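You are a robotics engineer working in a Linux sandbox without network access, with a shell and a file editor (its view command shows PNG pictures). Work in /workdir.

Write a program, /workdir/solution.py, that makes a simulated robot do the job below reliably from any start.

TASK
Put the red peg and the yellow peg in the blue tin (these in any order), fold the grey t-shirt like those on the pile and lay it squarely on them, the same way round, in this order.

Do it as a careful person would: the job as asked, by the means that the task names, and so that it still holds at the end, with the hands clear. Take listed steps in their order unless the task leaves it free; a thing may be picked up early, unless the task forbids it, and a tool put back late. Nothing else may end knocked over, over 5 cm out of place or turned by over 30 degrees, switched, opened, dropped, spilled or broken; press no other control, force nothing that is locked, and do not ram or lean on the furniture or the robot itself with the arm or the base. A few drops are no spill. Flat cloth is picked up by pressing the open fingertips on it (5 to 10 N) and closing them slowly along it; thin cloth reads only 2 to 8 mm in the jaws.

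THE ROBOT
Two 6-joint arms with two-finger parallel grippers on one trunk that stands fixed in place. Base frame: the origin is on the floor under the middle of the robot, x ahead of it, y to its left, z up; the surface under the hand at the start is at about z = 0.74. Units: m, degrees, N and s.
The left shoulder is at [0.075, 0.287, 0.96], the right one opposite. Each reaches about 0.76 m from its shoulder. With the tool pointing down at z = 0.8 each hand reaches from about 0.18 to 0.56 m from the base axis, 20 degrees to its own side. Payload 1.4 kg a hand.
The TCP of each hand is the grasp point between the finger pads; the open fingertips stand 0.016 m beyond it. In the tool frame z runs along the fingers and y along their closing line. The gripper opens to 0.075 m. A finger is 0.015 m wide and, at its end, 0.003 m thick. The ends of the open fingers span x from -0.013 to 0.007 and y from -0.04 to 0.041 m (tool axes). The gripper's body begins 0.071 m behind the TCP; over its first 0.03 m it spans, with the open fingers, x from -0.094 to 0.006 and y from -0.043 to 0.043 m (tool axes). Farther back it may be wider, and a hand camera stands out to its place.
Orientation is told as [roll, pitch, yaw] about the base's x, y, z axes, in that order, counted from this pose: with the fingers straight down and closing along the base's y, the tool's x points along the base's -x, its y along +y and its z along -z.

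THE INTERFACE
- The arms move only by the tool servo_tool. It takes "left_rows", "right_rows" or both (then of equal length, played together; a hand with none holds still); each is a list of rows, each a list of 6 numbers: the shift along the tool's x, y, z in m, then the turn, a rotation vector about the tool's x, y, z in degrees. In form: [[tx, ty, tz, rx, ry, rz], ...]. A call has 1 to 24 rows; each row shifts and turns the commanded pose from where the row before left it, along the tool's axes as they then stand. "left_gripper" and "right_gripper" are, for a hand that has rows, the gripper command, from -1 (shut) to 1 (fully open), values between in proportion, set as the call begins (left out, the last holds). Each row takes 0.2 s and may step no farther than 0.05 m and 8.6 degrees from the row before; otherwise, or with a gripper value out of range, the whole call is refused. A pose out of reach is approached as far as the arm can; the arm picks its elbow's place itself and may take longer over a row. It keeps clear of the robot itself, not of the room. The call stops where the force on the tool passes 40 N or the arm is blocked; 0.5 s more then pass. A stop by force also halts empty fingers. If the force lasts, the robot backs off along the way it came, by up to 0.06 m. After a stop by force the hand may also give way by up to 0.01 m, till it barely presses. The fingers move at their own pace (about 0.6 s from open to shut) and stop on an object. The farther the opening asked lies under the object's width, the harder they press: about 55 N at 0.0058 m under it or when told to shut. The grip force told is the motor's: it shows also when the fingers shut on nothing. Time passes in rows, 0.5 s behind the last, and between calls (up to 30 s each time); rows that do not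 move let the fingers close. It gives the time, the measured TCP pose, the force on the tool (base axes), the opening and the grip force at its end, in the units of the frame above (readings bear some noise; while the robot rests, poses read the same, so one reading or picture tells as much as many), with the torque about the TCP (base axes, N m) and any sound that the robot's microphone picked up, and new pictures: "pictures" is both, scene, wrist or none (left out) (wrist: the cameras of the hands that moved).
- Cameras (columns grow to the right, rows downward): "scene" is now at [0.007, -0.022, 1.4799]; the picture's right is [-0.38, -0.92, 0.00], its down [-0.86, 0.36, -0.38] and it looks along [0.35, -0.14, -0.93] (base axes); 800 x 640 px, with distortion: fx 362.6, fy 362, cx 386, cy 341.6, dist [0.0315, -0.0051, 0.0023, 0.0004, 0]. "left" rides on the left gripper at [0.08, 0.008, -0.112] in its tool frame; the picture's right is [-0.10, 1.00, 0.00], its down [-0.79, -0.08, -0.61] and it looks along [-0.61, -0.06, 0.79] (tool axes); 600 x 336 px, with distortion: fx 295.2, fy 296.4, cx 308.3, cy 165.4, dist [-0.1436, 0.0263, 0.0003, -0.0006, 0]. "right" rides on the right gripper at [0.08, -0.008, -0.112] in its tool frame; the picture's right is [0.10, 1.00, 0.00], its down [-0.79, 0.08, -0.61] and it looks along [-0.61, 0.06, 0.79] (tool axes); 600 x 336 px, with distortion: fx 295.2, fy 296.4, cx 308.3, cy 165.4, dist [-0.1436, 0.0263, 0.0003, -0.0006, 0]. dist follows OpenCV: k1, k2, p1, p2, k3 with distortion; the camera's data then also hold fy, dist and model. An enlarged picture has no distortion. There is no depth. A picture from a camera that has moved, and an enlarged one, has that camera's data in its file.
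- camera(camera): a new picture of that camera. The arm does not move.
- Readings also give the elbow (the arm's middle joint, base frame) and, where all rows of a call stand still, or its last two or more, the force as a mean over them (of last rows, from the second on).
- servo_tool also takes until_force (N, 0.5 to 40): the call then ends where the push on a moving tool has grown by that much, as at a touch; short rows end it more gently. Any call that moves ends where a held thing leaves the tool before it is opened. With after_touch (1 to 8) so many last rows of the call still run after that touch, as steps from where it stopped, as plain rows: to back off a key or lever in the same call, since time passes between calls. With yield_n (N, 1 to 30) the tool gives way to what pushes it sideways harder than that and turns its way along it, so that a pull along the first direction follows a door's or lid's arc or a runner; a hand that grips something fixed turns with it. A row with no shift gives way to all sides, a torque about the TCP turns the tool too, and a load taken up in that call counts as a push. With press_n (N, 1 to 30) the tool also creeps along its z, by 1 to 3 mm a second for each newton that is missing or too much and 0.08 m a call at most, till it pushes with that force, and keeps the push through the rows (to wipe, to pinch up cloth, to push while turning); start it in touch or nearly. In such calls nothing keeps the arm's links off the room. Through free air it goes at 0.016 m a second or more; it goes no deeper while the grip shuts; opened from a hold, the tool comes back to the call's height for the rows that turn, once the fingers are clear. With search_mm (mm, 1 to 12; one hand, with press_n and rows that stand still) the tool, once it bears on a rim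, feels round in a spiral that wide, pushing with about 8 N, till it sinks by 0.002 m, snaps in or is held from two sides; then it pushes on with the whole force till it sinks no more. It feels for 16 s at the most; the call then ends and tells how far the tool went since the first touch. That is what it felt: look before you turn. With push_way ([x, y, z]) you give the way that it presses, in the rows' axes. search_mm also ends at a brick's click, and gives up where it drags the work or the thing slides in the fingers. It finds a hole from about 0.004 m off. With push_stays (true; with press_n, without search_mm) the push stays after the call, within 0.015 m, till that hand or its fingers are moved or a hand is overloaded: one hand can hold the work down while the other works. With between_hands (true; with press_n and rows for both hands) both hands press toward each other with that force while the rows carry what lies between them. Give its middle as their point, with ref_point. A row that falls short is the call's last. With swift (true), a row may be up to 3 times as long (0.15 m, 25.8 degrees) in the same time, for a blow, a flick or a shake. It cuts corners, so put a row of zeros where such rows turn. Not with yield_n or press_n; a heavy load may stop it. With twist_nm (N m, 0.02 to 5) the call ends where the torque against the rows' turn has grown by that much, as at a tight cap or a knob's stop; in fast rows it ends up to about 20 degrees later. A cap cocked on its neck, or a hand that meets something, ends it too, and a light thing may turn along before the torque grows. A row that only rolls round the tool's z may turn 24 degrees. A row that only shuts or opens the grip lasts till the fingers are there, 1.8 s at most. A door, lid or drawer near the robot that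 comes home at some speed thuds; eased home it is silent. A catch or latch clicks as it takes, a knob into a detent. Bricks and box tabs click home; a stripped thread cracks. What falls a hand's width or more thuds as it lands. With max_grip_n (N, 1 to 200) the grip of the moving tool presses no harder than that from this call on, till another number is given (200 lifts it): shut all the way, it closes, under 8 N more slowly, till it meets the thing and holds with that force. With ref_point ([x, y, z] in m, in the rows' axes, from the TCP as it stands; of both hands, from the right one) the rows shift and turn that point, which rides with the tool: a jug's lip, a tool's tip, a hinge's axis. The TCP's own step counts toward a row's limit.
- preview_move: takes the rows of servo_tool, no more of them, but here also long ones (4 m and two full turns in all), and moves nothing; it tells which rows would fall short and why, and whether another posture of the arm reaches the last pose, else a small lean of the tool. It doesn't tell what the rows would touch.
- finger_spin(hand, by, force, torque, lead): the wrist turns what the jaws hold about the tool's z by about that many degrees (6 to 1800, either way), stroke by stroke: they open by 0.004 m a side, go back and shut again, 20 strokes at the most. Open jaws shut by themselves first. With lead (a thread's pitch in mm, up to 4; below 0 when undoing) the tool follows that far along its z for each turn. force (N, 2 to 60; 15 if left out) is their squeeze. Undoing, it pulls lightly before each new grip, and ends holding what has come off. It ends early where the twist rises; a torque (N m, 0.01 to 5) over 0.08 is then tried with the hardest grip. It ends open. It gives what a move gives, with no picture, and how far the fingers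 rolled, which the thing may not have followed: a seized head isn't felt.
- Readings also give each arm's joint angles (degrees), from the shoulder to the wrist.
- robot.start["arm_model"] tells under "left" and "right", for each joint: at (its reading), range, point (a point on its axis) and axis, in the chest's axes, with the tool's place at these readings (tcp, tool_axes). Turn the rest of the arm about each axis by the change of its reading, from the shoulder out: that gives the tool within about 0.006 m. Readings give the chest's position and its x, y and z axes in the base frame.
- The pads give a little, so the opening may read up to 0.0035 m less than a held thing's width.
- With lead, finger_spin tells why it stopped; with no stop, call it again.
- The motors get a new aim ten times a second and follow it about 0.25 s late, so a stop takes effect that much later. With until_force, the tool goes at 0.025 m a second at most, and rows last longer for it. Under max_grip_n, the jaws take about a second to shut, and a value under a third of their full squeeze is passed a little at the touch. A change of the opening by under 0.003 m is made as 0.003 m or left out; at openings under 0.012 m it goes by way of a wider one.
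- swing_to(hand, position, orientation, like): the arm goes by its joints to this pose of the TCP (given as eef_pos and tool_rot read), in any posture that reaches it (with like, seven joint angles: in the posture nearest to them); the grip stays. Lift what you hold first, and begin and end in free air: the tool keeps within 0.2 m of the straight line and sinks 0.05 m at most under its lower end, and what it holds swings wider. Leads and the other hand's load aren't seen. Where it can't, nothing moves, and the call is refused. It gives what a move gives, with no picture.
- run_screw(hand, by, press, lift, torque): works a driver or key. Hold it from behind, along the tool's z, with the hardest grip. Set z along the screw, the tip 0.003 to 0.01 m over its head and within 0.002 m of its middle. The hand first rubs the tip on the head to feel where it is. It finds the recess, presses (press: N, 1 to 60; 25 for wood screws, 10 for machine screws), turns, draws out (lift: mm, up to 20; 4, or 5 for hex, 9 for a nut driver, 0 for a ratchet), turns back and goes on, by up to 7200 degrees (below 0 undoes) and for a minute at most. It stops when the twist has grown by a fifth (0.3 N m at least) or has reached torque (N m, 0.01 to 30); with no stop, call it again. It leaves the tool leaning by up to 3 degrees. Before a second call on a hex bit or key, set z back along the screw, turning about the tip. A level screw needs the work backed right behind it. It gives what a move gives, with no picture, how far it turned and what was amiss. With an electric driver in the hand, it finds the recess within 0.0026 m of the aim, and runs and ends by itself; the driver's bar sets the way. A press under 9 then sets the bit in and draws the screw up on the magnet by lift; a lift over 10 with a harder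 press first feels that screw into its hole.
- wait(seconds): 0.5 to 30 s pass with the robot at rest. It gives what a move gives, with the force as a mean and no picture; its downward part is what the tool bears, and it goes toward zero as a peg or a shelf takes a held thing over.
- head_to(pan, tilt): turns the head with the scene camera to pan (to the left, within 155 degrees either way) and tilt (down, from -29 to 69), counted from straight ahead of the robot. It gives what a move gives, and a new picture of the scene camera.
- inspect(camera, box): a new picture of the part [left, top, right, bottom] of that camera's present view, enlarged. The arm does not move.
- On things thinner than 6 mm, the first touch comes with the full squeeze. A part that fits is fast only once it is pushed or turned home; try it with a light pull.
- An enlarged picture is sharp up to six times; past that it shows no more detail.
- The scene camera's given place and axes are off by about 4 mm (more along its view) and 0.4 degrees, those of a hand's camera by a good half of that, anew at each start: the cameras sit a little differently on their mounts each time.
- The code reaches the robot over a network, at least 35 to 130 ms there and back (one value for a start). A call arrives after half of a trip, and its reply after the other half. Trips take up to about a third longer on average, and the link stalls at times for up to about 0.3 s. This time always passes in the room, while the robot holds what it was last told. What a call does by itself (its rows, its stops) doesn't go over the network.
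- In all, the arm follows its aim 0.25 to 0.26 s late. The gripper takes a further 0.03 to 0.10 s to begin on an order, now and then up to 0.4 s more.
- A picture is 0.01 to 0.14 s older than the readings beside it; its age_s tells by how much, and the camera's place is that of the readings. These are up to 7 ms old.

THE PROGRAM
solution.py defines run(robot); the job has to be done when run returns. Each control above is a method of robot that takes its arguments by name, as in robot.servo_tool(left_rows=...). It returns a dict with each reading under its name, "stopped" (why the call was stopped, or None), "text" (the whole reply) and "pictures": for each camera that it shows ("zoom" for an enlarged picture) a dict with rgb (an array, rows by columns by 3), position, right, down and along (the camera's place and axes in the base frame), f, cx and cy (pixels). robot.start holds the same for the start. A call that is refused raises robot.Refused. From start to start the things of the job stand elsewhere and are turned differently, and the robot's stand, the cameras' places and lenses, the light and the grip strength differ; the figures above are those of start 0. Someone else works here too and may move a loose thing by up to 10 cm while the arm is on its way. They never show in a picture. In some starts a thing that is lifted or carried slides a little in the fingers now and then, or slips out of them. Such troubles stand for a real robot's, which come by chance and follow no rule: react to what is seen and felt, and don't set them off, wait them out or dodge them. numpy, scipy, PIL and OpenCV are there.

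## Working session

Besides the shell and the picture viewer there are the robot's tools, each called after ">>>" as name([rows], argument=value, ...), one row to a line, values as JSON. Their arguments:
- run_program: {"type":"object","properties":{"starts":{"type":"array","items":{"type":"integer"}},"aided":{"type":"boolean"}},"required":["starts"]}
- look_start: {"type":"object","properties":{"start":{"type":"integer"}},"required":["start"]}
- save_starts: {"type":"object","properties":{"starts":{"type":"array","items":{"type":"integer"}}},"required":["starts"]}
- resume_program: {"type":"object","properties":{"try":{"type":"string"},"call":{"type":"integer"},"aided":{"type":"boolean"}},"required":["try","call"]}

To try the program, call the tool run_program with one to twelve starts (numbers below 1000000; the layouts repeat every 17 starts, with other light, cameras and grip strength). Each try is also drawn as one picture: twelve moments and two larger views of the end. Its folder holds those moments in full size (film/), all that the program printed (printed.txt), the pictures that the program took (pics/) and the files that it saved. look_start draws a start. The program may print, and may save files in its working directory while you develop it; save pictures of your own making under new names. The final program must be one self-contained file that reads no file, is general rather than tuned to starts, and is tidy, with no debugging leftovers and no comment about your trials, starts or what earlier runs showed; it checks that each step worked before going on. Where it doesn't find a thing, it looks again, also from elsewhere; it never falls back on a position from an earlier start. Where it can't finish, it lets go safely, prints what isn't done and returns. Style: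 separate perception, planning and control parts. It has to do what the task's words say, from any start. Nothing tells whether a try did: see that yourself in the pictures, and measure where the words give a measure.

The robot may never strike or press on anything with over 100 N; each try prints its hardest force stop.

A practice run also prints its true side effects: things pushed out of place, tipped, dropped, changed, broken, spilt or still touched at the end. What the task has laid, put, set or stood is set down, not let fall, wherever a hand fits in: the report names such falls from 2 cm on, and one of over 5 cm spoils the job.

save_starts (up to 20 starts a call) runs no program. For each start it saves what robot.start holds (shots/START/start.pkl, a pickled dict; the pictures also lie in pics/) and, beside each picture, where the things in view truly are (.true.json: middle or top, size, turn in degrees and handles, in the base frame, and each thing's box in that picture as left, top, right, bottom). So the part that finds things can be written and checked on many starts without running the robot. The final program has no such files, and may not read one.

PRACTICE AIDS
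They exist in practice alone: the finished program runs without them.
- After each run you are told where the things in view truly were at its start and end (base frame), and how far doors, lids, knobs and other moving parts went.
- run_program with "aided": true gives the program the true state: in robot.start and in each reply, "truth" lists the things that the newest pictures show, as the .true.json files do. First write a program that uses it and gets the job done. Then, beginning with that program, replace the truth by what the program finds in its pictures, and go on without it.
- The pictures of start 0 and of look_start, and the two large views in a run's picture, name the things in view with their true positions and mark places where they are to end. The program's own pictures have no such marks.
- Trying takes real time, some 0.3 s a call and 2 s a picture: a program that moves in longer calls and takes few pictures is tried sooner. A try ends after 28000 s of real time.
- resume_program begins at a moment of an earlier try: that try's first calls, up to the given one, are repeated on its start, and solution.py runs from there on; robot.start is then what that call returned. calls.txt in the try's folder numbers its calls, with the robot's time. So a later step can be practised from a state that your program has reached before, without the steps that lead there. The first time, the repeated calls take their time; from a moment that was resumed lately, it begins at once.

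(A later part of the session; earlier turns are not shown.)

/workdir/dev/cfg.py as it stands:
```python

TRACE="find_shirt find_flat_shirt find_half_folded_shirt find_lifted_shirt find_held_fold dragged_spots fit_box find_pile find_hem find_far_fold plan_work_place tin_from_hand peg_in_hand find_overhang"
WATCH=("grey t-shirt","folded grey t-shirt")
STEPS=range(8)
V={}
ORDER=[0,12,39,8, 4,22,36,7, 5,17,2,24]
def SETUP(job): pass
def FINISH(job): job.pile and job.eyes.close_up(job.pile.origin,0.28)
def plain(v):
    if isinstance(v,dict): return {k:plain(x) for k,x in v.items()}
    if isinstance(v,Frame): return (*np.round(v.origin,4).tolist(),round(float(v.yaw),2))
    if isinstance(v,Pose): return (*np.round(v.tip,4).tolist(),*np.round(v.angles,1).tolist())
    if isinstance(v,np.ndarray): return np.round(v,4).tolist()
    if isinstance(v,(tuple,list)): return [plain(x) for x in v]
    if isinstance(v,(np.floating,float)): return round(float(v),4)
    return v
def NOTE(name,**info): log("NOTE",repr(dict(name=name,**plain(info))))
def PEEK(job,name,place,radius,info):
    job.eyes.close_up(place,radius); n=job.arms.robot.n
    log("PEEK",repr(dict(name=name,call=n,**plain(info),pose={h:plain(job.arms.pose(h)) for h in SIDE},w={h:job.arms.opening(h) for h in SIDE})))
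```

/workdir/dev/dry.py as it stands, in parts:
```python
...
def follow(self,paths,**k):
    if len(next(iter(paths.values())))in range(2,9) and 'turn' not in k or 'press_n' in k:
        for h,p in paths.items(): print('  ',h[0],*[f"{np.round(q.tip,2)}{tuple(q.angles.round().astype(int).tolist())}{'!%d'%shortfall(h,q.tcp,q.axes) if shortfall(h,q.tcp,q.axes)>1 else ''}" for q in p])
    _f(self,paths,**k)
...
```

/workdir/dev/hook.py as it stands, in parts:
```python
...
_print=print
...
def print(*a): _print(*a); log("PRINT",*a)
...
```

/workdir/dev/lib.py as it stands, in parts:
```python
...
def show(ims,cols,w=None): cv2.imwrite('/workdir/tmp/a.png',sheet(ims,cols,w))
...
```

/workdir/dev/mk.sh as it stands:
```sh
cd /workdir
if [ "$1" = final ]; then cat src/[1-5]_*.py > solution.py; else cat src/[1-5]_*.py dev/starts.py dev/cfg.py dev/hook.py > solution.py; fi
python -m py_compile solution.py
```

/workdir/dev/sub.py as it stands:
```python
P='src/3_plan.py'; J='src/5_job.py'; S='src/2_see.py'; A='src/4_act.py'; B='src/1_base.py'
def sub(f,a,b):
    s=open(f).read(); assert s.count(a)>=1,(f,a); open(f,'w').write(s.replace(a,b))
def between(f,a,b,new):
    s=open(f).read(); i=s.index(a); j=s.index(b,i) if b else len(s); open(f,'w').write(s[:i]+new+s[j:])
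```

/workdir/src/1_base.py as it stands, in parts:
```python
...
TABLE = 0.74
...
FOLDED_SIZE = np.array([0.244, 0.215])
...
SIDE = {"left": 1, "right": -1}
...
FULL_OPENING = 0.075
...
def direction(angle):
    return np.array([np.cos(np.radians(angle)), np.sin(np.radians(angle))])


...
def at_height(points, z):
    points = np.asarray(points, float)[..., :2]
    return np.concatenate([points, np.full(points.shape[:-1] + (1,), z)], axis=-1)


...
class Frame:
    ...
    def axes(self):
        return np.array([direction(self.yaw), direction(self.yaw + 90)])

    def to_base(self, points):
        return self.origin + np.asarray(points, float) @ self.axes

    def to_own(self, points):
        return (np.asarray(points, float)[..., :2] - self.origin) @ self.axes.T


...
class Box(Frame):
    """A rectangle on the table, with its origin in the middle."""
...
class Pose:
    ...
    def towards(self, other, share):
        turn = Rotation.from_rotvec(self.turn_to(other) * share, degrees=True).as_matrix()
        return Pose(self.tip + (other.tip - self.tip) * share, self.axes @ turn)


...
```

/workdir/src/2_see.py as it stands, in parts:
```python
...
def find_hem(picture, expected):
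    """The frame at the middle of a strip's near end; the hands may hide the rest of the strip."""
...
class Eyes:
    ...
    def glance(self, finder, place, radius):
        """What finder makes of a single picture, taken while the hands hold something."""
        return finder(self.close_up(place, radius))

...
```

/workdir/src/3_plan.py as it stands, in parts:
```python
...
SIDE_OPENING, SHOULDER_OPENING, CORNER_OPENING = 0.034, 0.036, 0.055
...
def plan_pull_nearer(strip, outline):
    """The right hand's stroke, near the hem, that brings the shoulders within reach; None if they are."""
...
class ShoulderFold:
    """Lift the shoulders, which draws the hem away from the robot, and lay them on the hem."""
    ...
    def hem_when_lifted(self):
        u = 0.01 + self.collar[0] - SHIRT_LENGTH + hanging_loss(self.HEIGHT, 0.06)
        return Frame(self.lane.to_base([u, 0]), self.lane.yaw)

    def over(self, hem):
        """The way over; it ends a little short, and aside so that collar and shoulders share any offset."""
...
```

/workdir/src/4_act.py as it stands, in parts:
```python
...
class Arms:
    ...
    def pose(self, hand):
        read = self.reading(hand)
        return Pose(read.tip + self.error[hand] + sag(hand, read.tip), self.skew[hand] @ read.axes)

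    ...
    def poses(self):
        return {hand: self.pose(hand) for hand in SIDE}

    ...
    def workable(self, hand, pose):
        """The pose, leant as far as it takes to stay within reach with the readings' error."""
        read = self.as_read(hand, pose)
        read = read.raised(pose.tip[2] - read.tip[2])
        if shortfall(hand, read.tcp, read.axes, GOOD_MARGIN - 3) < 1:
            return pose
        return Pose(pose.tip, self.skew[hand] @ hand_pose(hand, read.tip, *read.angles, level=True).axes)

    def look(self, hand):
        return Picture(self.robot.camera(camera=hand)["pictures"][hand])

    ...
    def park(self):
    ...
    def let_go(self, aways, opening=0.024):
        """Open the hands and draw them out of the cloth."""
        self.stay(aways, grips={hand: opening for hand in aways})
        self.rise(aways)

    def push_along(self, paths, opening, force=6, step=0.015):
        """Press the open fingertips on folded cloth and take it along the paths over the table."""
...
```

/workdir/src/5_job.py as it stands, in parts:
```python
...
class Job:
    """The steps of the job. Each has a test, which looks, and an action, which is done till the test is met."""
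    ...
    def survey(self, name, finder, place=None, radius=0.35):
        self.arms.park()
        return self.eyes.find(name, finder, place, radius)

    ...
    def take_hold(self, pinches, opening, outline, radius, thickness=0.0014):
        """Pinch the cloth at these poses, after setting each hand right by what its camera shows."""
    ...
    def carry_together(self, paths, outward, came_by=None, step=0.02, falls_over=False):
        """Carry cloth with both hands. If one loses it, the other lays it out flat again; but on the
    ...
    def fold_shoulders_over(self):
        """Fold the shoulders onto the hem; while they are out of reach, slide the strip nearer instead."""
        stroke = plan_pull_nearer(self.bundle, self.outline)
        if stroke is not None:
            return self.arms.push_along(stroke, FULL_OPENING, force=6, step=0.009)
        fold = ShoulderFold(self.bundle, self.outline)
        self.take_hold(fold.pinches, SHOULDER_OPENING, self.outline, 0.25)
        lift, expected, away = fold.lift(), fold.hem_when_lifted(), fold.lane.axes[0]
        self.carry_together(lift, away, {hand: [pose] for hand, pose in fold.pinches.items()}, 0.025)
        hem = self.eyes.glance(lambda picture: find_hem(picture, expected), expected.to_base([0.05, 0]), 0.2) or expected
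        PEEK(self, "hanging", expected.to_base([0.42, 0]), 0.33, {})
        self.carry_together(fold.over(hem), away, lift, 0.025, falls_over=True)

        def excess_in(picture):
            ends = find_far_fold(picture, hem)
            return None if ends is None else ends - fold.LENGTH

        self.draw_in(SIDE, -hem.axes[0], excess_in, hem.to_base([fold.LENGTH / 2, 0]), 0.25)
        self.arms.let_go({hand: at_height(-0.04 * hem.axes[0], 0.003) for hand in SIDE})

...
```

```bash
cd /workdir && ls -ld --time-style=full-iso src_B* runs/04[0-6]_start0 | awk '{print $7,$9}' | sort; for d in src_B*; do echo == $d; grep -n "profile = \|ahead, up\|HEIGHT = 0.2\|HANGING, LAYING\|0.014 \* side\|strip.yaw + 17\|SHOULDER_OPENING = \|SHOULDER_OPENING, C" $d/3_plan.py | cut -c1-190; done; cat dev/holds.py; python dev/holds.py '046*'
```

```text
00:13:00.028042682 runs/041_start0
00:56:47.008138696 runs/043_start0
01:07:03.446361121 src_B4
01:43:43.336241630 runs/044_start0
01:55:34.179483088 src_B5
02:35:27.388355081 runs/045_start0
02:47:57.356382491 src_B6
03:35:40.708487145 runs/046_start0
20:59:57.201845054 src_B
22:14:28.343782755 src_B2
23:30:24.483949279 runs/040_start0
23:38:58.681461468 src_B3
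== src_B
== src_B2
208:SIDE_OPENING, SHOULDER_OPENING, CORNER_OPENING = 0.04, 0.05, 0.055
338:    return {hand: edge_pinch(hand, corners[hand] - 0.014 * side * strip.axes[1],
339:                             direction(strip.yaw + 17 * side), 25, 0.01, 2, corners[OTHER[hand]])
== src_B3
211:SIDE_OPENING, SHOULDER_OPENING, CORNER_OPENING = 0.034, 0.036, 0.055
341:    return {hand: edge_pinch(hand, corners[hand] - 0.014 * side * strip.axes[1],
342:                             direction(strip.yaw + 17 * side), 25, 0.002, 2, corners[OTHER[hand]])
== src_B4
211:SIDE_OPENING, SHOULDER_OPENING, CORNER_OPENING = 0.034, 0.036, 0.055
398:    return {hand: edge_pinch(hand, corners[hand] - 0.014 * side * strip.axes[1],
399:                             direction(strip.yaw + 17 * side), 25, 0.002, 2, corners[OTHER[hand]])
== src_B5
211:SIDE_OPENING, SHOULDER_OPENING, CORNER_OPENING = 0.034, 0.036, 0.055
402:    return {hand: edge_pinch(hand, corners[hand] - 0.014 * side * strip.axes[1],
403:                             direction(strip.yaw + 17 * side), 25, 0.002, 2, corners[OTHER[hand]])
418:    HEIGHT = 0.22
419:    HANGING, LAYING = (-70, 30, 8), (-90, 25, 18)       # the left hand's angles
433:        profile = [(-0.01, TABLE + 0.05), (-0.005, TABLE + 0.14), (0.01, TABLE + self.HEIGHT)]
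443:        profile = [(end + reach * ahead, TABLE + 0.015 + reach * up)
444:                   for ahead, up in ((1, 0.9), (0.65, 0.68), (0.35, 0.42), (0.12, 0.18), (0, 0.02))]
== src_B6
211:SIDE_OPENING, SHOULDER_OPENING, CORNER_OPENING = 0.034, 0.036, 0.055
405:    return {hand: edge_pinch(hand, corners[hand] - 0.014 * side * strip.axes[1],
406:                             direction(strip.yaw + 17 * side), 25, 0.002, 2, corners[OTHER[hand]])
421:    HEIGHT = 0.22
422:    HANGING, LAYING = (-70, 30, 8), (-90, 25, 18)       # the left hand's angles
436:        profile = [(-0.01, TABLE + 0.05), (-0.005, TABLE + 0.14), (0.01, TABLE + self.HEIGHT)]
446:        profile = [(end + reach * ahead, TABLE + 0.015 + reach * up)
447:                   for ahead, up in ((1, 0.9), (0.65, 0.68), (0.35, 0.42), (0.12, 0.18), (0, 0.02))]
exec(open('/workdir/dev/lib.py').read())
import collections
T=collections.defaultdict(list)
for pat in sys.argv[1:]:
  for r in runs(pat):
    step=None; fit=None; cur=None; n=0; rec={}
    for l in open(r+'/log.txt'):
        if l.startswith('=='): step=l.split()[1]; rec={}
        m=re.search(r'pic:(left|right)',l)
        if m: cur=m[1][0]; fit=np.zeros(3); n=0; prevP=False
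        m=re.search(r'> fit \[([^\]]*)\] \[([^\]]*)\]',l)
        if m: fit=np.array(m[2].split(),float)
        ms=re.findall(r' ([lr])(\d+) \[([^\]]*)\] \[([^\]]*)\] F\[[^\]]*\] w([\d.]+) g(\d+)',l)
        if step in('2','3','4','7') and len(ms)==1 and ms[0][0]==cur:
            h,k,p,a,w,g=ms[0]; a=np.array(a.split(),float)
            if prevP and ' P' not in l and k=='1' and float(w)<12:
                roll=a[2]+fit[:2]@direction(a[0]); n+=1
                rec[h]=[r.split('/')[-1].replace('_start',':')+"'"*(n-1),roll,float(w),float(w)]; T[step+h].append(rec[h])
            prevP=l.rstrip().endswith(' P')
        elif ms and rec:
            for h,k,p,a,w,g in ms:
                if h in rec and float(w)<12 and len(rec)==(1 if step=='7' else 2): rec[h][3]=float(w)
for k in sorted(T): print(k,' '.join(f"{n[1:]}|{ro:+.1f}|{w}{'>'+str(e) if abs(e-w)>0.3 else ''}" for n,ro,w,e in sorted(T[k],key=lambda t:t[1])),'\n')
2l 46:39|-3.6|2.9 46:12|-3.4|1.6 46:0|-3.3|2.0 46:22|-3.2|2.0 46:24|-3.1|2.8 46:17|-3.0|1.6 46:5|-2.7|2.5 46:2|-2.6|2.1 46:36|-2.4|3.9>2.2 46:4|-2.4|3.5>2.0 46:7|-2.3|2.9>1.8 46:8|-2.0|3.4>3.0 

2r 46:0|-3.4|4.1>2.6 46:24|-3.2|4.4 46:17|-2.9|3.8 46:5|-2.9|3.5>3.0 46:12|-2.8|2.4 46:7|-2.4|2.5 46:8|-2.1|2.5 46:22|-2.0|4.1>2.9 46:39|-1.7|2.1 46:4|-1.5|4.1>3.5 46:2|-1.3|2.4 46:36|-0.7|3.4 

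3l 46:8|+1.3|1.7 46:39|+1.5|2.9 46:0|+1.5|1.8 46:22|+1.7|2.3 46:4|+2.0|2.0 46:24|+2.1|3.7>2.2 46:17|+2.4|2.2>1.9 46:2|+2.5|2.4 46:7|+2.7|3.4 46:36|+2.8|3.4>2.2 46:5|+2.8|2.2 46:12|+3.2|2.2 

3r 46:0|+2.0|2.7 46:39|+2.3|3.0>1.9 46:5|+2.4|2.0 46:22|+2.4|3.2>2.9 46:24|+2.4|3.2>2.9 46:17|+2.7|1.9 46:36|+2.9|2.0 46:7|+3.0|3.2 46:4|+3.1|4.1>2.3 46:8|+3.2|2.3 46:2|+3.3|2.1 46:12|+3.5|1.1 46:12'|+4.5|1.8 

4l 46:0'|-7.7|1.6 46:17'|-6.7|1.6 46:12|-6.6|1.9 46:22'|-6.0|3.5 46:5|-5.9|4.0>2.0 46:0|-5.6|0.0 46:4'|-5.3|2.3>0.0 46:24|-4.8|3.6 46:8|-4.8|3.0 46:4|-4.5|0.0 46:8|-4.3|3.4 46:36|-4.2|1.7 46:2|-4.2|2.4 46:39|-4.1|1.9 46:22|-4.0|0.6 46:17|-3.9|0.0 46:7|-2.2|2.1 

4r 46:36|+2.1|0.0 46:39''|+2.7|2.2 46:2|+3.3|0.0 46:17|+3.4|0.0 46:0|+3.9|3.9>1.9 46:7|+4.0|3.4 46:5|+4.3|0.0 46:39|+4.6|1.0 46:8|+4.9|2.1>0.6 46:4|+5.1|3.8 46:2'|+5.1|1.8 46:24|+5.2|3.5>2.0 46:8|+5.3|3.6 46:17'|+5.4|2.6 46:39'|+5.6|0.0 46:12|+5.8|0.0 46:36'|+6.1|2.2 46:22|+6.4|4.1>2.3 46:5'|+7.3|2.2 46:12'|+8.6|1.6>1.0 

7r 46:2|+10.8|5.3 46:12|+10.9|5.5 46:7|+10.9|6.7 46:39|+11.0|6.2 46:0|+11.0|6.9 46:17|+11.1|5.8 46:36|+11.3|6.4 46:5|+11.7|6.5 46:24|+11.8|5.0 46:8|+11.9|6.7 46:4|+12.0|5.2 46:22|+12.1|4.9 
```

```bash
cd /workdir && sed -n 338,400p src_B3/3_plan.py; grep -n "def fold_shoulders_over" -A42 src_B3/5_job.py; sed -n 395,450p src_B4/3_plan.py
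```

```text
def plan_shoulder_pinches(strip, outline):
    corners = shoulder_corners(strip, outline)
    return {hand: edge_pinch(hand, corners[hand] - 0.014 * side * strip.axes[1],
                             direction(strip.yaw + 17 * side), 25, 0.002, 2, corners[OTHER[hand]])
            for hand, side in SIDE.items()}


def plan_both_hands(frame, profile, half_span, angles):
    """Paths side by side along a frame's u; profile and the left hand's angles go by waypoint."""
    return {hand: [hand_pose(hand, at_height(frame.to_base([u, side * half_span]), z),
                             side * yaw + frame.yaw, tilt, side * roll,
                             partner=frame.to_base([u, -side * half_span]))
                   for (u, z), (yaw, tilt, roll) in zip(profile, angles)]
            for hand, side in SIDE.items()}


def plan_turning_stroke(bundle, goal):
    """Both hands' poses as they press near opposite corners and turn the bundle to goal."""
    turn = goal.yaw - bundle.yaw
    way = [Frame(origin, bundle.yaw + turn * share)
           for origin, share in zip(np.linspace(bundle.origin, goal.origin, 5), np.linspace(0, 1, 5))]
    spots = np.transpose(grid((-1, 1), (-1, 1))) * (bundle.size / 2 - [0.045, 0.035])
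    left = max(spots, key=lambda spot: way[2].to_base(spot)[1])
    paths = {}
    for hand, spot in (("left", left), ("right", -left)):
        yaw = azimuth(hand, way[2].to_base(spot)) - way[2].yaw
        paths[hand] = [hand_pose(hand, at_height(place.to_base(spot * spread), TABLE + 0.012), yaw + place.yaw, 10,
                                 partner=place.to_base(-spot))
                       for place, spread in zip(way, (1, 1.03, 1.04, 1.04, 1.04))]
    return paths


def trailing_yaw(bundle, lever, way):
    """A bundle's yaw once it has been drawn through way, by the spot at lever from its centre."""
    yaw, inertia = bundle.yaw, (bundle.size ** 2).sum() / 12 + lever @ lever
    for step in np.repeat(np.diff(way, axis=0) / 10, 10, axis=0):
        arm = Frame(np.zeros(2), yaw).to_base(lever)
        yaw += np.degrees((arm[0] * step[1] - arm[1] * step[0]) / inertia)
    return yaw


def plan_drawing_on(hand, bundle, outline, pile, pinch):
    """The way of the held corner, bent so that the bundle comes to trail square on the pile."""
    held = held_spot(bundle, pinch, CORNER_OPENING, bundle.origin)
    lever = held - bundle.to_own(outline.middle)
    start, end = bundle.to_base(held), pile.to_base(held - [(pile.size[0] - bundle.size[0]) / 4, 0])
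    pull = direction(pile.yaw + heading(lever))
    bends = [end - 0.6 * distance(start, end) * pull + aside * direction(heading(pull) + 90)
             for aside in np.arange(-0.04, 0.041, 0.004)]
    bend = min(bends, key=lambda bend: abs(wrap(trailing_yaw(bundle, lever, [start, bend, end]) - pile.yaw)))
    tips = [at_height(place, PILE_TOP + height) for place, height in (
        (pinch.tip[:2] + 0.02 * pull, 0.022), (bend, 0.054), ((bend + end) / 2, 0.085),
        (end - 0.012 * pull, 0.085), (end + 0.003 * pull, 0.02))]
    return hand_path(hand, tips, pinch.angles, (heading(pull) + 90, 25, 8)), pull

168:    def fold_shoulders_over(self):
169-        """Lift the shoulders, which draws the hem away from the robot, and lay them on the hem."""
170-        outline = self.pull_nearer()
171-        strip = self.bundle
172-        pinches = plan_shoulder_pinches(strip, outline)
173-        held = np.array([held_spot(strip, pose, SHOULDER_OPENING, strip.origin) for pose in pinches.values()])
174-        beyond = (outline.contour @ strip.axes[0]).max() - strip.to_base(held.mean(axis=0)) @ strip.axes[0]
175-        half_span = distance(*held) / 2 + 0.005
176-        self.take_hold(pinches, SHOULDER_OPENING, outline, 0.25)
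177-        start, y = np.mean([pose.tip[:2] for pose in pinches.values()], axis=0)
178-        lane, height, top = Frame(np.array([0, y]), 0.0), 0.22, start + 0.01
179-        first = np.mean([pose.angles * [side, 1, side] for pose, side in zip(pinches.values(), SIDE.values())], axis=0)
180-        hanging = (-70, 30, 8)
181-        self.arms.carry(plan_both_hands(lane, [(start - 0.01, TABLE + 0.05), (start - 0.005, TABLE + 0.14), (top, TABLE + height)],
182-                                   half_span, np.linspace(first, hanging, 4)[1:]), step=0.025)
183-        expected = Frame(lane.to_base([top - SHIRT_LENGTH + beyond + hanging_loss(height, 0.06), 0]), 0.0)
184-        hem = find_hem(self.eyes.close_up(expected.to_base([0.05, 0]), 0.2), expected) or expected
185-        end, reach = beyond - 0.008, FOLDED_SIZE[0] - beyond
186-        profile = [(end + reach * ahead, TABLE + 0.015 + reach * up)
187-                   for ahead, up in ((1, 0.9), (0.65, 0.68), (0.35, 0.42), (0.12, 0.18), (0, 0.02))]
188-        self.bundle = Box(hem.to_base([FOLDED_SIZE[0] / 2 - 0.005, 0]), hem.yaw + 180, FOLDED_SIZE)
189-        self.arms.carry(plan_both_hands(hem, profile, half_span, np.linspace(hanging, (-90, 25, 18), 5)), step=0.025)
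190-        self.arms.let_go({hand: at_height(-0.04 * hem.axes[0], 0.003) for hand in SIDE})
191-
192-    def turn_round(self):
193-        """Turn the bundle on the table, with both hands pressed on it, till it lies like the pile."""
194-        self.locate_pile()
195-        for _ in range(4):
196-            self.locate_bundle()
197-            bundle = self.bundle
198-            turn = wrap(self.pile.yaw - bundle.yaw)
199-            if abs(turn) < 15:
200-                return
201-            goal = Box(np.array([0.43, -0.06]), bundle.yaw + turn / np.ceil(abs(turn) / 110), bundle.size)
202-            self.arms.push_along(plan_turning_stroke(bundle, goal), 0.04)
203-            self.bundle = goal
204-        raise Setback("the folded shirt did not turn round")
205-
206-    def locate_pile(self):
207-        def finder(picture):
208-            return find_pile(picture, self.bundle.origin)
209-        rough = self.pile or self.survey("pile", finder, self.bundle.origin - [0, 0.25], 0.5)[0]
210-        self.pile, outline = self.survey("pile", finder, rough.origin, 0.28)

def plan_shoulder_pinches(strip, outline):
    corners = shoulder_corners(strip, outline)
    return {hand: edge_pinch(hand, corners[hand] - 0.014 * side * strip.axes[1],
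                             direction(strip.yaw + 17 * side), 25, 0.002, 2, corners[OTHER[hand]])
            for hand, side in SIDE.items()}


def plan_both_hands(frame, profile, half_span, angles):
    """Paths side by side along a frame's u; profile and the left hand's angles go by waypoint."""
    return {hand: [hand_pose(hand, at_height(frame.to_base([u, side * half_span]), z),
                             side * yaw + frame.yaw, tilt, side * roll,
                             partner=frame.to_base([u, -side * half_span]))
                   for (u, z), (yaw, tilt, roll) in zip(profile, angles)]
            for hand, side in SIDE.items()}


def plan_turning_stroke(bundle, goal):
    """Both hands' poses as they press near opposite corners and turn the bundle to goal."""
    turn = goal.yaw - bundle.yaw
    way = [Frame(origin, bundle.yaw + turn * share)
           for origin, share in zip(np.linspace(bundle.origin, goal.origin, 5), np.linspace(0, 1, 5))]
    spots = np.transpose(grid((-1, 1), (-1, 1))) * (bundle.size / 2 - [0.045, 0.035])
    left = max(spots, key=lambda spot: way[2].to_base(spot)[1])
    paths = {}
    for hand, spot in (("left", left), ("right", -left)):
        yaw = azimuth(hand, way[2].to_base(spot)) - way[2].yaw
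        paths[hand] = [hand_pose(hand, at_height(place.to_base(spot * spread), TABLE + 0.012), yaw + place.yaw, 10,
                                 partner=place.to_base(-spot))
                       for place, spread in zip(way, (1, 1.03, 1.04, 1.04, 1.04))]
    return paths


def trailing_yaw(bundle, lever, way):
    """A bundle's yaw once it has been drawn through way, by the spot at lever from its centre."""
    yaw, inertia = bundle.yaw, (bundle.size ** 2).sum() / 12 + lever @ lever
    for step in np.repeat(np.diff(way, axis=0) / 10, 10, axis=0):
        arm = Frame(np.zeros(2), yaw).to_base(lever)
        yaw += np.degrees((arm[0] * step[1] - arm[1] * step[0]) / inertia)
    return yaw


def plan_drawing_on(hand, bundle, outline, pile, pinch):
    """The way of the held corner, bent so that the bundle comes to trail square on the pile."""
    held = held_spot(bundle, pinch, CORNER_OPENING, bundle.origin)
    lever = held - bundle.to_own(outline.middle)
    start, end = bundle.to_base(held), pile.to_base(held - [(pile.size[0] - bundle.size[0]) / 4, 0])
    pull = direction(pile.yaw + heading(lever))
    bends = [end - 0.6 * distance(start, end) * pull + aside * direction(heading(pull) + 90)
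             for aside in np.arange(-0.04, 0.041, 0.004)]
    bend = min(bends, key=lambda bend: abs(wrap(trailing_yaw(bundle, lever, [start, bend, end]) - pile.yaw)))
    tips = [at_height(place, PILE_TOP + height) for place, height in (
        (pinch.tip[:2] + 0.02 * pull, 0.022), (bend, 0.054), ((bend + end) / 2, 0.085),
        (end - 0.012 * pull, 0.085), (end + 0.003 * pull, 0.02))]
    return hand_path(hand, tips, pinch.angles, (heading(pull) + 90, 25, 8)), pull
```

```bash
cd /workdir && cp -r src src_B7 && sed -n 213,300p runs/046_start2/log.txt | cut -c1-230; sed -n 120,128p runs/046_start2/calls.txt | cut -c1-150; cat dev/smoke.py | head -60
```

```text
115    0.0 inspe pic:zoom 
   > find_shirt: Outline(area 0.0970)
   > fit_box: Box([ 0.5021 -0.073 ],-3.2,[0.4828 0.2011])
116  176.0 servo r24 [ 0.392 -0.068  0.858] [-3. -9.  1.] F[-3. -1. -0.] w74.5 g0 
117  177.0 servo r2 [ 0.385 -0.071  0.785] [ -3. -11.  -0.] F[-0.  0.  1.] w74.5 g0 
      d r[-0. -5. 11.]
118  178.5 servo r5 [ 0.388 -0.063  0.74 ] [-3. -9.  1.] F[-1. -3.  8.] w74.5 g0 P 
      d r[  3.   3. -14.]
119  179.5 servo r2 [ 0.388 -0.063  0.74 ] [-3. -9.  1.] F[-2. -2.  8.] w74.5 g0 P 
120  183.4 servo r17 [ 0.244 -0.058  0.741] [ -3. -10.   1.] F[ 5.  0. 10.] w74.5 g0 P 
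      d r[1. 5. 4.]
121  184.9 servo r4 [ 0.245 -0.059  0.804] [-3. -9.  1.] F[ 0. -0. -1.] w74.5 g0 
      d r[ 0. -1. -5.]
122  190.3 servo r24 [ 0.125 -0.562  0.959] [-82.   9.  -0.] F[ 0. -2.  0.] w74.5 g0 
123  191.4 servo r3 [ 0.068 -0.569  0.971] [-89.  11.  -0.] F[-0. -2.  1.] w74.5 g0 
      d r[-2.  1.  6.]
124    0.0 inspe pic:zoom 
      T ('grey t-shirt', [[0.146, -0.087, 0.697], [0.164, -0.007, 0.686], [0.479, -0.129, 0.747], [0.508, -0.033, 0.761]], [0.596, -0.073, 0.742], 0.764, [[0.167, 0.038, 0.685], [0.157, -0.147, 0.684], [0.581, -0.177, 0.746], [0.5
   > find_shirt: Outline(area 0.0828)
   > fit_box: Box([ 0.3693 -0.0688],-3.9,[0.4718 0.2011])
125  196.9 servo l22 [ 0.595 -0.002  0.795] [-66.  41.  -3.] F[-0. -1.  0.] w36.4 g0 
      d l[-10.   2.  -2.]
126    0.0 camer pic:left 
   > fit [ 8.  8. -0.] [ 4.   1.1 -3.6] 89 0.91
127  198.1 servo l3 [ 0.599 -0.012  0.759] [-64.  47.  -3.] F[ 5. -1. -2.] w36.4 g0 
      d l[ 2.  0. -6.]
128  199.4 servo l4 [ 0.599 -0.014  0.75 ] [-63.  48.  -4.] F[-2.  1.  2.] w36.4 g1 P 
      d l[ 2. -2. -3.]
129  200.4 servo l2 [ 0.602 -0.018  0.748] [-63.  49.  -4.] F[-4.  2.  5.] w36.4 g1 P 
130  202.2 servo l1 [ 0.601 -0.022  0.748] [-63.  50.  -5.] F[-5.  1.  6.] w9.5 g2 P 
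131  207.8 servo l1 [ 0.601 -0.022  0.749] [-63.  50.  -5.] F[-4.  1.  5.] w2.4 g17 
132  213.4 servo r24 [ 0.574 -0.222  0.871] [59. 25.  1.] F[-5. -1. -1.] w35.7 g0 
133  214.8 servo r4 [ 0.577 -0.163  0.8  ] [68. 24.  4.] F[ 3.  0. -0.] w35.7 g0 
      d r[-10.   4.   5.]
134    0.0 camer pic:right 
   > fit [-12.  -1. -11.] [-1.3  0.8  1.9] 74 0.92
135  216.0 servo r3 [ 0.603 -0.166  0.77 ] [68. 27.  2.] F[ 0. -1. -1.] w35.7 g0 
      d r[ 4.  1. -6.]
136  217.0 servo r2 [ 0.6   -0.166  0.776] [68. 27.  3.] F[ 5. -1. -2.] w35.7 g0 
      d r[1. 1. 2.]
137  218.3 servo r4 [ 0.597 -0.165  0.753] [67. 27.  4.] F[-2. -0.  0.] w35.7 g0 P 
      d r[ -2.   2. -11.]
138  219.3 servo r2 [ 0.599 -0.165  0.75 ] [68. 27.  3.] F[-2.  1.  1.] w35.7 g0 P 
139  220.2 servo r1 [ 0.599 -0.165  0.747] [68. 27.  3.] F[4. 1. 4.] w11.5 g1 P 
140  221.4 servo r1 [ 0.6   -0.163  0.747] [68. 27.  3.] F[5. 1. 3.] w0.0 g40 
141  222.3 servo r2 [ 0.594 -0.169  0.765] [63. 27.  5.] F[ 5.  1. -1.] w36.0 g0 
      d r[-2. -4. -6.]
142  223.3 servo r2 [ 0.596 -0.165  0.768] [62. 28.  5.] F[ 2.  0. -1.] w36.0 g0 
      d r[-0. -0. -1.]
143  224.6 servo r4 [ 0.599 -0.165  0.754] [62. 29.  5.] F[-1. -1.  1.] w36.0 g0 P 
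      d r[ 3.  1. -5.]
144  225.6 servo r2 [ 0.6   -0.165  0.748] [62. 29.  5.] F[ 0. -1.  2.] w36.0 g0 P 
145  226.5 servo r2 [ 0.599 -0.164  0.746] [62. 29.  5.] F[ 1. -0.  8.] w35.7 g0 P 
146  227.5 servo r1 [ 0.605 -0.164  0.746] [63. 30.  4.] F[ 4. -2.  9.] w11.9 g0 P 
147  229.0 servo r1 [ 0.603 -0.163  0.746] [62. 30.  5.] F[-4. -1.  5.] w1.8 g52 
148  232.0 servo l11 [ 0.599 -0.016  0.951] [-64.  48.  15.] F[ 3. -1.  1.] w2.4 g17 r11 [ 0.616 -0.162  0.961] [ 65.  34. -12.] F[-4. -0. -1.] w1.8 g52 
      d l[ -4.  -2. -13.] r[ 4.  4. -2.]
149  232.8 servo l1 [ 0.605 -0.013  0.964] [-64.  49.  16.] F[ 4. -3. -0.] w2.4 g16 r1 [ 0.607 -0.167  0.956] [ 63.  32. -10.] F[5. 1. 2.] w1.8 g53 
      d l[ 1.  1. -1.] r[-5. -1. -8.]
150    0.0 inspe pic:zoom 
      T ('grey t-shirt', [[0.264, -0.122, 0.755], [0.257, -0.043, 0.755], [0.568, -0.138, 0.854], [0.552, -0.042, 0.875]], [0.612, -0.074, 0.952], 0.964, [[0.595, 0.014, 0.947], [0.254, 0.018, 0.752], [0.263, -0.19, 0.748], [0.59,
   > find_hem: Frame([ 0.26   -0.0891],1.0)
151    0.0 inspe pic:zoom 
      T ('grey t-shirt', [[0.264, -0.122, 0.755], [0.257, -0.043, 0.755], [0.567, -0.138, 0.854], [0.552, -0.042, 0.875]], [0.611, -0.074, 0.952], 0.964, [[0.595, 0.014, 0.947], [0.254, 0.018, 0.752], [0.263, -0.19, 0.748], [0.59,
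PEEK {'name': 'hanging', 'call': 151, 'pose': {'left': (0.6124, -0.0051, 0.9588, -68.6, 45.2, 16.5), 'right': (0.5948, -0.1675, 0.9522, 65.1, 30.7, -10.2)}, 'w': {'left': 0.0024, 'right': 0.0018}}
152  237.5 servo l18 [ 0.297 -0.028  0.761] [-85.  31.  19.] F[-1. -1.  2.] w2.4 g17 r18 [ 0.316 -0.167  0.755] [ 88.  27. -18.] F[-2.  0.  6.] w1.8 g52 
      d l[ 2. -7.  3.] r[-1.  7. -0.]
153  238.3 servo l1 [ 0.297 -0.027  0.76 ] [-86.  31.  20.] F[-0. -2.  2.] w2.4 g17 r1 [ 0.321 -0.172  0.756] [ 90.  27. -20.] F[-1.  2.  2.] w1.8 g52 
      d l[ 3. -6.  2.] r[4. 2. 1.]
154    0.0 inspe pic:zoom 
      T ('grey t-shirt', [[0.268, -0.124, 0.757], [0.26, -0.043, 0.755], [0.417, -0.105, 0.755], [0.432, -0.232, 0.742]], [0.303, -0.081, 0.759], 0.78, [[0.495, 0.01, 0.763], [0.258, 0.019, 0.751], [0.267, -0.193, 0.747], [0.498, 
   > find_far_fold: [0.253  0.2534]
155  239.9 servo l4 [ 0.259 -0.031  0.76 ] [-88.  27.  21.] F[1. 0. 2.] w2.4 g18 r4 [ 0.28  -0.174  0.757] [ 91.  27. -20.] F[-1.  1.  3.] w1.8 g52 
      d l[ 2. -3.  1.] r[-1. -2.  1.]
156  240.6 servo l1 [ 0.259 -0.031  0.76 ] [-87.  27.  20.] F[ 0. -1.  2.] w2.4 g18 r1 [ 0.281 -0.173  0.755] [ 90.  27. -20.] F[-0. -1.  5.] w1.8 g52 
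      d l[ 2. -3.  0.] r[-0. -0. -1.]
157    0.0 inspe pic:zoom 
      T ('grey t-shirt', [[0.239, -0.128, 0.757], [0.232, -0.047, 0.755], [0.388, -0.108, 0.754], [0.398, -0.236, 0.742]], [0.267, -0.084, 0.755], 0.779, [[0.462, 0.006, 0.768], [0.228, 0.015, 0.75], [0.241, -0.197, 0.746], [0.469
   > find_far_fold: [0.2232 0.2199]
158  246.3 servo l1 [ 0.26  -0.027  0.759] [-86.  27.  21.] F[-0. -2.  6.] w24.1 g0 r1 [ 0.282 -0.174  0.755] [ 90.  27. -21.] F[-1. -0.  5.] w23.4 g0 
159  248.1 servo l6 [ 0.222 -0.026  0.818] [-85.  17.   5.] F[-2.  1.  0.] w24.5 g0 r6 [ 0.25  -0.168  0.816] [90. 12. -6.] F[-1. -1.  0.] w23.4 g0 
      d l[ 2.  2. -3.] r[ 8.  6. -1.]
160  253.6 servo l24 [0.268 0.41  0.985] [14.  9.  2.] F[-0.  0. -1.] w24.5 g0 r24 [ 0.086 -0.566  0.975] [-80.  12.  -2.] F[ 1.  1. -0.] w23.4 g0 
161  254.5 servo l2 [0.256 0.423 0.991] [18.  9.  2.] F[ 1.  0. -0.] w24.5 g0 r2 [ 0.063 -0.571  0.98 ] [-88.  12.  -2.] F[ 0.  2. -1.] w23.4 g0 
      d l[6. 3. 6.] r[-7. -1. 15.]
162    0.0 inspe pic:zoom 
      T ('grey t-shirt', [[0.237, -0.124, 0.756], [0.23, -0.046, 0.755], [0.39, -0.108, 0.754], [0.397, -0.236, 0.742]], [0.262, -0.081, 0.749], 0.78, [[0.468, 0.006, 0.764], [0.227, 0.016, 0.75], [0.239, -0.196, 0.744], [0.47, -0
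   > find_shirt: Outline(area 0.0554)
120 183.4 s servo_tool
121 184.9 s servo_tool
122 190.3 s servo_tool
123 191.4 s servo_tool
124 191.4 s inspect
125 196.9 s servo_tool
126 196.9 s camera
127 198.1 s servo_tool
128 199.4 s servo_tool
# runs solution.py against a stub robot whose first call ends the test
import runpy,pickle,sys,os,tempfile
S=sys.argv[1] if len(sys.argv)>1 else '0'
start=pickle.load(open(f'/workdir/shots/{S}/start.pkl','rb'))
os.chdir(tempfile.mkdtemp())
class Done(BaseException): pass
class R:
    class Refused(Exception): pass
    def __init__(s): s.start=start
    def __getattr__(s,n):
        def f(**k): raise Done(n)
        return f
try: runpy.run_path('/workdir/solution.py')['run'](R())
except Done as e: print('smoke ok',e)
```

```bash
cd /workdir && python - <<'E'
exec(open('dev/sub.py').read())
sub(P,"direction(strip.yaw + 17 * side), 25, 0.002, 2, corners","direction(strip.yaw + 17 * side), 25, 0.008, 2, corners")
sub(J,"""        PEEK(self, "hanging", expected.to_base([0.42, 0]), 0.33, {})\n""","")
E
cp dev/cfg.py dev/cfg_plain.py
cat >> dev/cfg.py <<'E'

STEPS=[4]
def TRACK(job,hem,tag,cams=()):
    r=job.arms.robot.inspect(camera="scene",box=[200,100,600,500])
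    t=[t for t in r["truth"] if t["name"]=="grey t-shirt"]
    f=lambda p: np.round(1000*np.r_[hem.to_own(p),p[2]-TABLE]).astype(int).tolist()
    if t: _print("TRACK",tag,"hands",*[f(job.arms.pose(h).tip) for h in SIDE],"tipL",f(t[0]["own_corners"][3 if t[0]["own_corners"][0][1]<t[0]["own_corners"][1][1] else 2]),"tips",*[f(p) for p in t[0]["own_corners"][2:]],"hem",*[f(p) for p in t[0]["own_corners"][:2]])
    for c in cams: job.arms.look(c)
def fold_over(self):
    stroke = plan_pull_nearer(self.bundle, self.outline)
    if stroke is not None:
        return self.arms.push_along(stroke, FULL_OPENING, force=6, step=0.009)
    fold = ShoulderFold(self.bundle, self.outline)
    self.take_hold(fold.pinches, SHOULDER_OPENING, self.outline, 0.25)
    lift, expected, away = fold.lift(), fold.hem_when_lifted(), fold.lane.axes[0]
    self.carry_together(lift, away, {hand: [pose] for hand, pose in fold.pinches.items()}, 0.025)
    hem = self.eyes.glance(lambda picture: find_hem(picture, expected), expected.to_base([0.05, 0]), 0.2) or expected
    TRACK(self,hem,"hang")
    EXPERIMENT(self,fold,hem)
    self.arms.let_go({hand: at_height(-0.04 * hem.axes[0], 0.003) for hand in SIDE})
    self.arms.park()
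    TRACK(self,hem,"end")
Job.fold_shoulders_over=fold_over
def SETUP(job):
    job.outline=job.survey("shirt",find_shirt); job.pile=Box(np.array([0.4,-0.5]),0,FOLDED_SIZE)
def FINISH(job): pass
def EXPERIMENT(job,fold,hem):
    path=fold.over(hem); now=job.arms.poses()
    for k in range(5):
        for s in ((0.5,1) if 0<k<4 else (1,)):
            job.arms.follow({h:[job.arms.workable(h,now[h].towards(path[h][k],s))] for h in SIDE},grips={h:0 for h in SIDE},must_arrive=False)
            TRACK(job,hem,f"{k-1+s}",("right",))
        now={h:path[h][k] for h in SIDE}
E
sh dev/mk.sh && python dev/smoke.py 7
```

```text
smoke ok servo_tool
```

>>> resume_program(try="046_start2", call=123, aided=true)

```text
start 2: the program ran to its end; ended at 251 s after 53 calls; force stops 0; side effects: none; picture: runs/047_start2/film.png
truly, at the start (base frame, m): red peg middle [0.373, 0.106, 0.748], turned -114.0 degrees; peg tin top [0.744, 0.129, 0.744], turned -102.0 degrees; yellow peg middle [0.466, 0.129, 0.748], turned -73.0 degrees; grey t-shirt middle [0.494, -0.13, 0.742], its own corners (two of the hem, then the upper outer ends) [[0.234, -0.312, 0.742], [0.234, 0.052, 0.743], [0.621, 0.145, 0.743], [0.621, -0.405, 0.743]], the middle of its top edge [0.718, -0.13, 0.742], 100% lying open; hessian middle [0.382, 0.384, 0.759], its own corners [[0.364, 0.493, 0.743], [0.396, 0.396, 0.743], [0.467, 0.286, 0.743], [0.279, 0.369, 0.743]], 35% lying open; folded grey t-shirt middle [0.404, -0.501, 0.771], turned -93.0 degrees
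truly, at the end (base frame, m): red peg middle [0.753, 0.149, 0.752], turned -13.0 degrees; peg tin top [0.744, 0.129, 0.744], turned -102.0 degrees; yellow peg middle [0.738, 0.12, 0.752], turned -13.0 degrees; grey t-shirt middle [0.379, -0.088, 0.752], its own corners (two of the hem, then the upper outer ends) [[0.245, -0.12, 0.756], [0.236, -0.048, 0.755], [0.394, -0.131, 0.755], [0.363, -0.067, 0.748]], the middle of its top edge [0.284, -0.083, 0.746], 29% lying open; hessian middle [0.382, 0.384, 0.759], its own corners [[0.364, 0.493, 0.743], [0.396, 0.396, 0.743], [0.467, 0.286, 0.743], [0.279, 0.369, 0.743]], 35% lying open; folded grey t-shirt middle [0.404, -0.501, 0.771], turned -93.0 degrees; folded grey t-shirt middle [0.413, -0.512, 0.75], turned -96.0 degrees; short fence middle [0.58, 0.42, 0.758], turned -90.0 degrees
TRACK hang hands [339, 84, 219] [329, -74, 221] tipL [298, 50, 149] tips [309, -47, 125] [298, 50, 149] hem [7, -30, 16] [-1, 46, 15]
TRACK 0 hands [258, 66, 200] [242, -88, 192] tipL [209, 19, 101] tips [249, -47, 86] [209, 19, 101] hem [10, -31, 16] [0, 45, 15]
TRACK 0.5 hands [209, 76, 171] [214, -83, 170] tipL [185, 21, 70] tips [215, -41, 64] [185, 21, 70] hem [10, -31, 16] [0, 45, 15]
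TRACK 1 hands [180, 74, 150] [180, -81, 150] tipL [155, 22, 47] tips [186, -40, 45] [155, 22, 47] hem [10, -31, 16] [0, 45, 15]
TRACK 1.5 hands [150, 73, 125] [150, -84, 124] tipL [129, 18, 19] tips [169, -42, 23] [129, 18, 19] hem [10, -31, 16] [0, 45, 15]
TRACK 2 hands [120, 72, 98] [119, -86, 97] tipL [126, 19, 11] tips [164, -41, 14] [126, 19, 11] hem [10, -31, 16] [0, 45, 15]
TRACK 2.5 hands [98, 72, 76] [98, -84, 73] tipL [126, 22, 9] tips [163, -40, 15] [126, 22, 9] hem [10, -30, 16] [0, 45, 15]
TRACK 3 hands [77, 72, 53] [78, -84, 52] tipL [126, 23, 7] tips [159, -40, 16] [126, 23, 7] hem [10, -30, 16] [0, 45, 15]
TRACK 4 hands [54, 71, 21] [55, -82, 20] tipL [124, 24, 8] tips [153, -40, 16] [124, 24, 8] hem [9, -29, 16] [-1, 44, 15]
TRACK end hands [-23, 514, 254] [-205, -480, 236] tipL [98, 23, 8] tips [129, -41, 15] [98, 23, 8] hem [-20, -30, 16] [-29, 42, 15]
```

```bash
cd /workdir; grep -v "^      d\|^      T" runs/047_start2/log.txt | cut -c1-200 | sed -n 8,34p; python - <<'E'
exec(open('/workdir/dev/lib.py').read())
fs=sorted(glob.glob('runs/047_start2/pics/*_right.png'))[-8:]; zs=sorted(glob.glob('runs/047_start2/pics/*_zoom.png'))
print(fs,len(zs))
ims=[cv2.imread(f) for f in fs]+[cv2.resize(cv2.imread(z),(600,480)) [:336] for z in (zs[-10],)]
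show(ims,3)
E
```

```text
  4    0.0 camer pic:left 
   > fit [ 5.  9. -1.] [ 4.2  1.4 -2.5] 116 0.93
  5  199.4 servo l3 [ 0.594 -0.016  0.76 ] [-66.  46.  -3.] F[ 4. -2. -1.] w36.4 g0 
  6  200.7 servo l4 [ 0.594 -0.018  0.749] [-64.  47.  -4.] F[-1.  1.  3.] w36.4 g0 P 
  7  201.7 servo l2 [ 0.595 -0.021  0.748] [-64.  48.  -4.] F[-3.  2.  5.] w36.4 g1 P 
  8  203.4 servo l1 [ 0.596 -0.025  0.749] [-64.  48.  -5.] F[-6.  2.  4.] w9.5 g1 P 
  9  209.0 servo l1 [ 0.595 -0.026  0.749] [-64.  49.  -5.] F[ 1. -1.  6.] w2.8 g20 
 10  214.8 servo r24 [ 0.571 -0.219  0.872] [59. 25.  1.] F[-4.  0. -1.] w35.7 g0 
 11  216.2 servo r4 [ 0.57  -0.161  0.799] [68. 24.  4.] F[ 4.  1. -2.] w35.7 g0 
 12    0.0 camer pic:right 
   > fit [-16.  -5.  -7.] [-2.5  1.5  1.6] 103 0.95
 13  217.4 servo r3 [ 0.603 -0.159  0.774] [69. 29.  1.] F[ 2.  0. -0.] w35.7 g0 
 14  218.4 servo r2 [ 0.596 -0.159  0.768] [68. 28.  3.] F[ 5.  1. -1.] w35.7 g0 
 15  219.7 servo r4 [ 0.594 -0.16   0.752] [68. 28.  3.] F[2. 0. 0.] w35.7 g0 P 
 16  220.8 servo r2 [ 0.594 -0.16   0.747] [68. 28.  3.] F[2. 0. 3.] w35.7 g0 P 
 17  221.7 servo r2 [ 0.594 -0.159  0.746] [68. 29.  3.] F[ 2. -1. 10.] w35.7 g0 P 
 18  222.7 servo r1 [ 0.594 -0.157  0.746] [68. 29.  4.] F[-7. -0.  8.] w11.9 g1 P 
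 19  228.2 servo r1 [ 0.595 -0.156  0.746] [68. 29.  4.] F[-4. -0.  9.] w3.8 g11 
 20  231.2 servo l11 [ 0.596 -0.02   0.949] [-65.  45.  15.] F[ 1.  0. -1.] w2.8 g20 r11 [ 0.612 -0.155  0.957] [ 67.  33. -14.] F[-5. -2. -2.] w3.5 g9 
 21  231.9 servo l1 [ 0.599 -0.015  0.964] [-66.  48.  16.] F[ 4. -3.  0.] w2.8 g20 r1 [ 0.61  -0.159  0.964] [ 65.  33. -13.] F[-5. -0. -1.] w3.5 g8 
 22    0.0 inspe pic:zoom 
   > find_hem: Frame([ 0.2654 -0.0899],-0.0)
 23    0.0 inspe pic:zoom 
 24  233.7 servo l4 [ 0.518 -0.034  0.943] [-67.  37.   8.] F[ 4. -2.  0.] w2.8 g20 r4 [ 0.523 -0.173  0.933] [66. 31. -6.] F[ 3.  1. -0.] w3.5 g8 
 25    0.0 inspe pic:zoom 
 26    0.0 camer pic:right 
 27  235.1 servo l3 [ 0.469 -0.023  0.912] [-70.  33.   8.] F[ 4. -2.  1.] w2.8 g19 r3 [ 0.495 -0.167  0.91 ] [71. 33. -9.] F[2. 1. 1.] w3.5 g9 
['runs/047_start2/pics/179_right.png', 'runs/047_start2/pics/182_right.png', 'runs/047_start2/pics/185_right.png', 'runs/047_start2/pics/188_right.png', 'runs/047_start2/pics/191_right.png', 'runs/047_start2/pics/194_right.png', 'runs/047_start2/pics/198_right.png', 'runs/047_start2/pics/201_right.png'] 13
```

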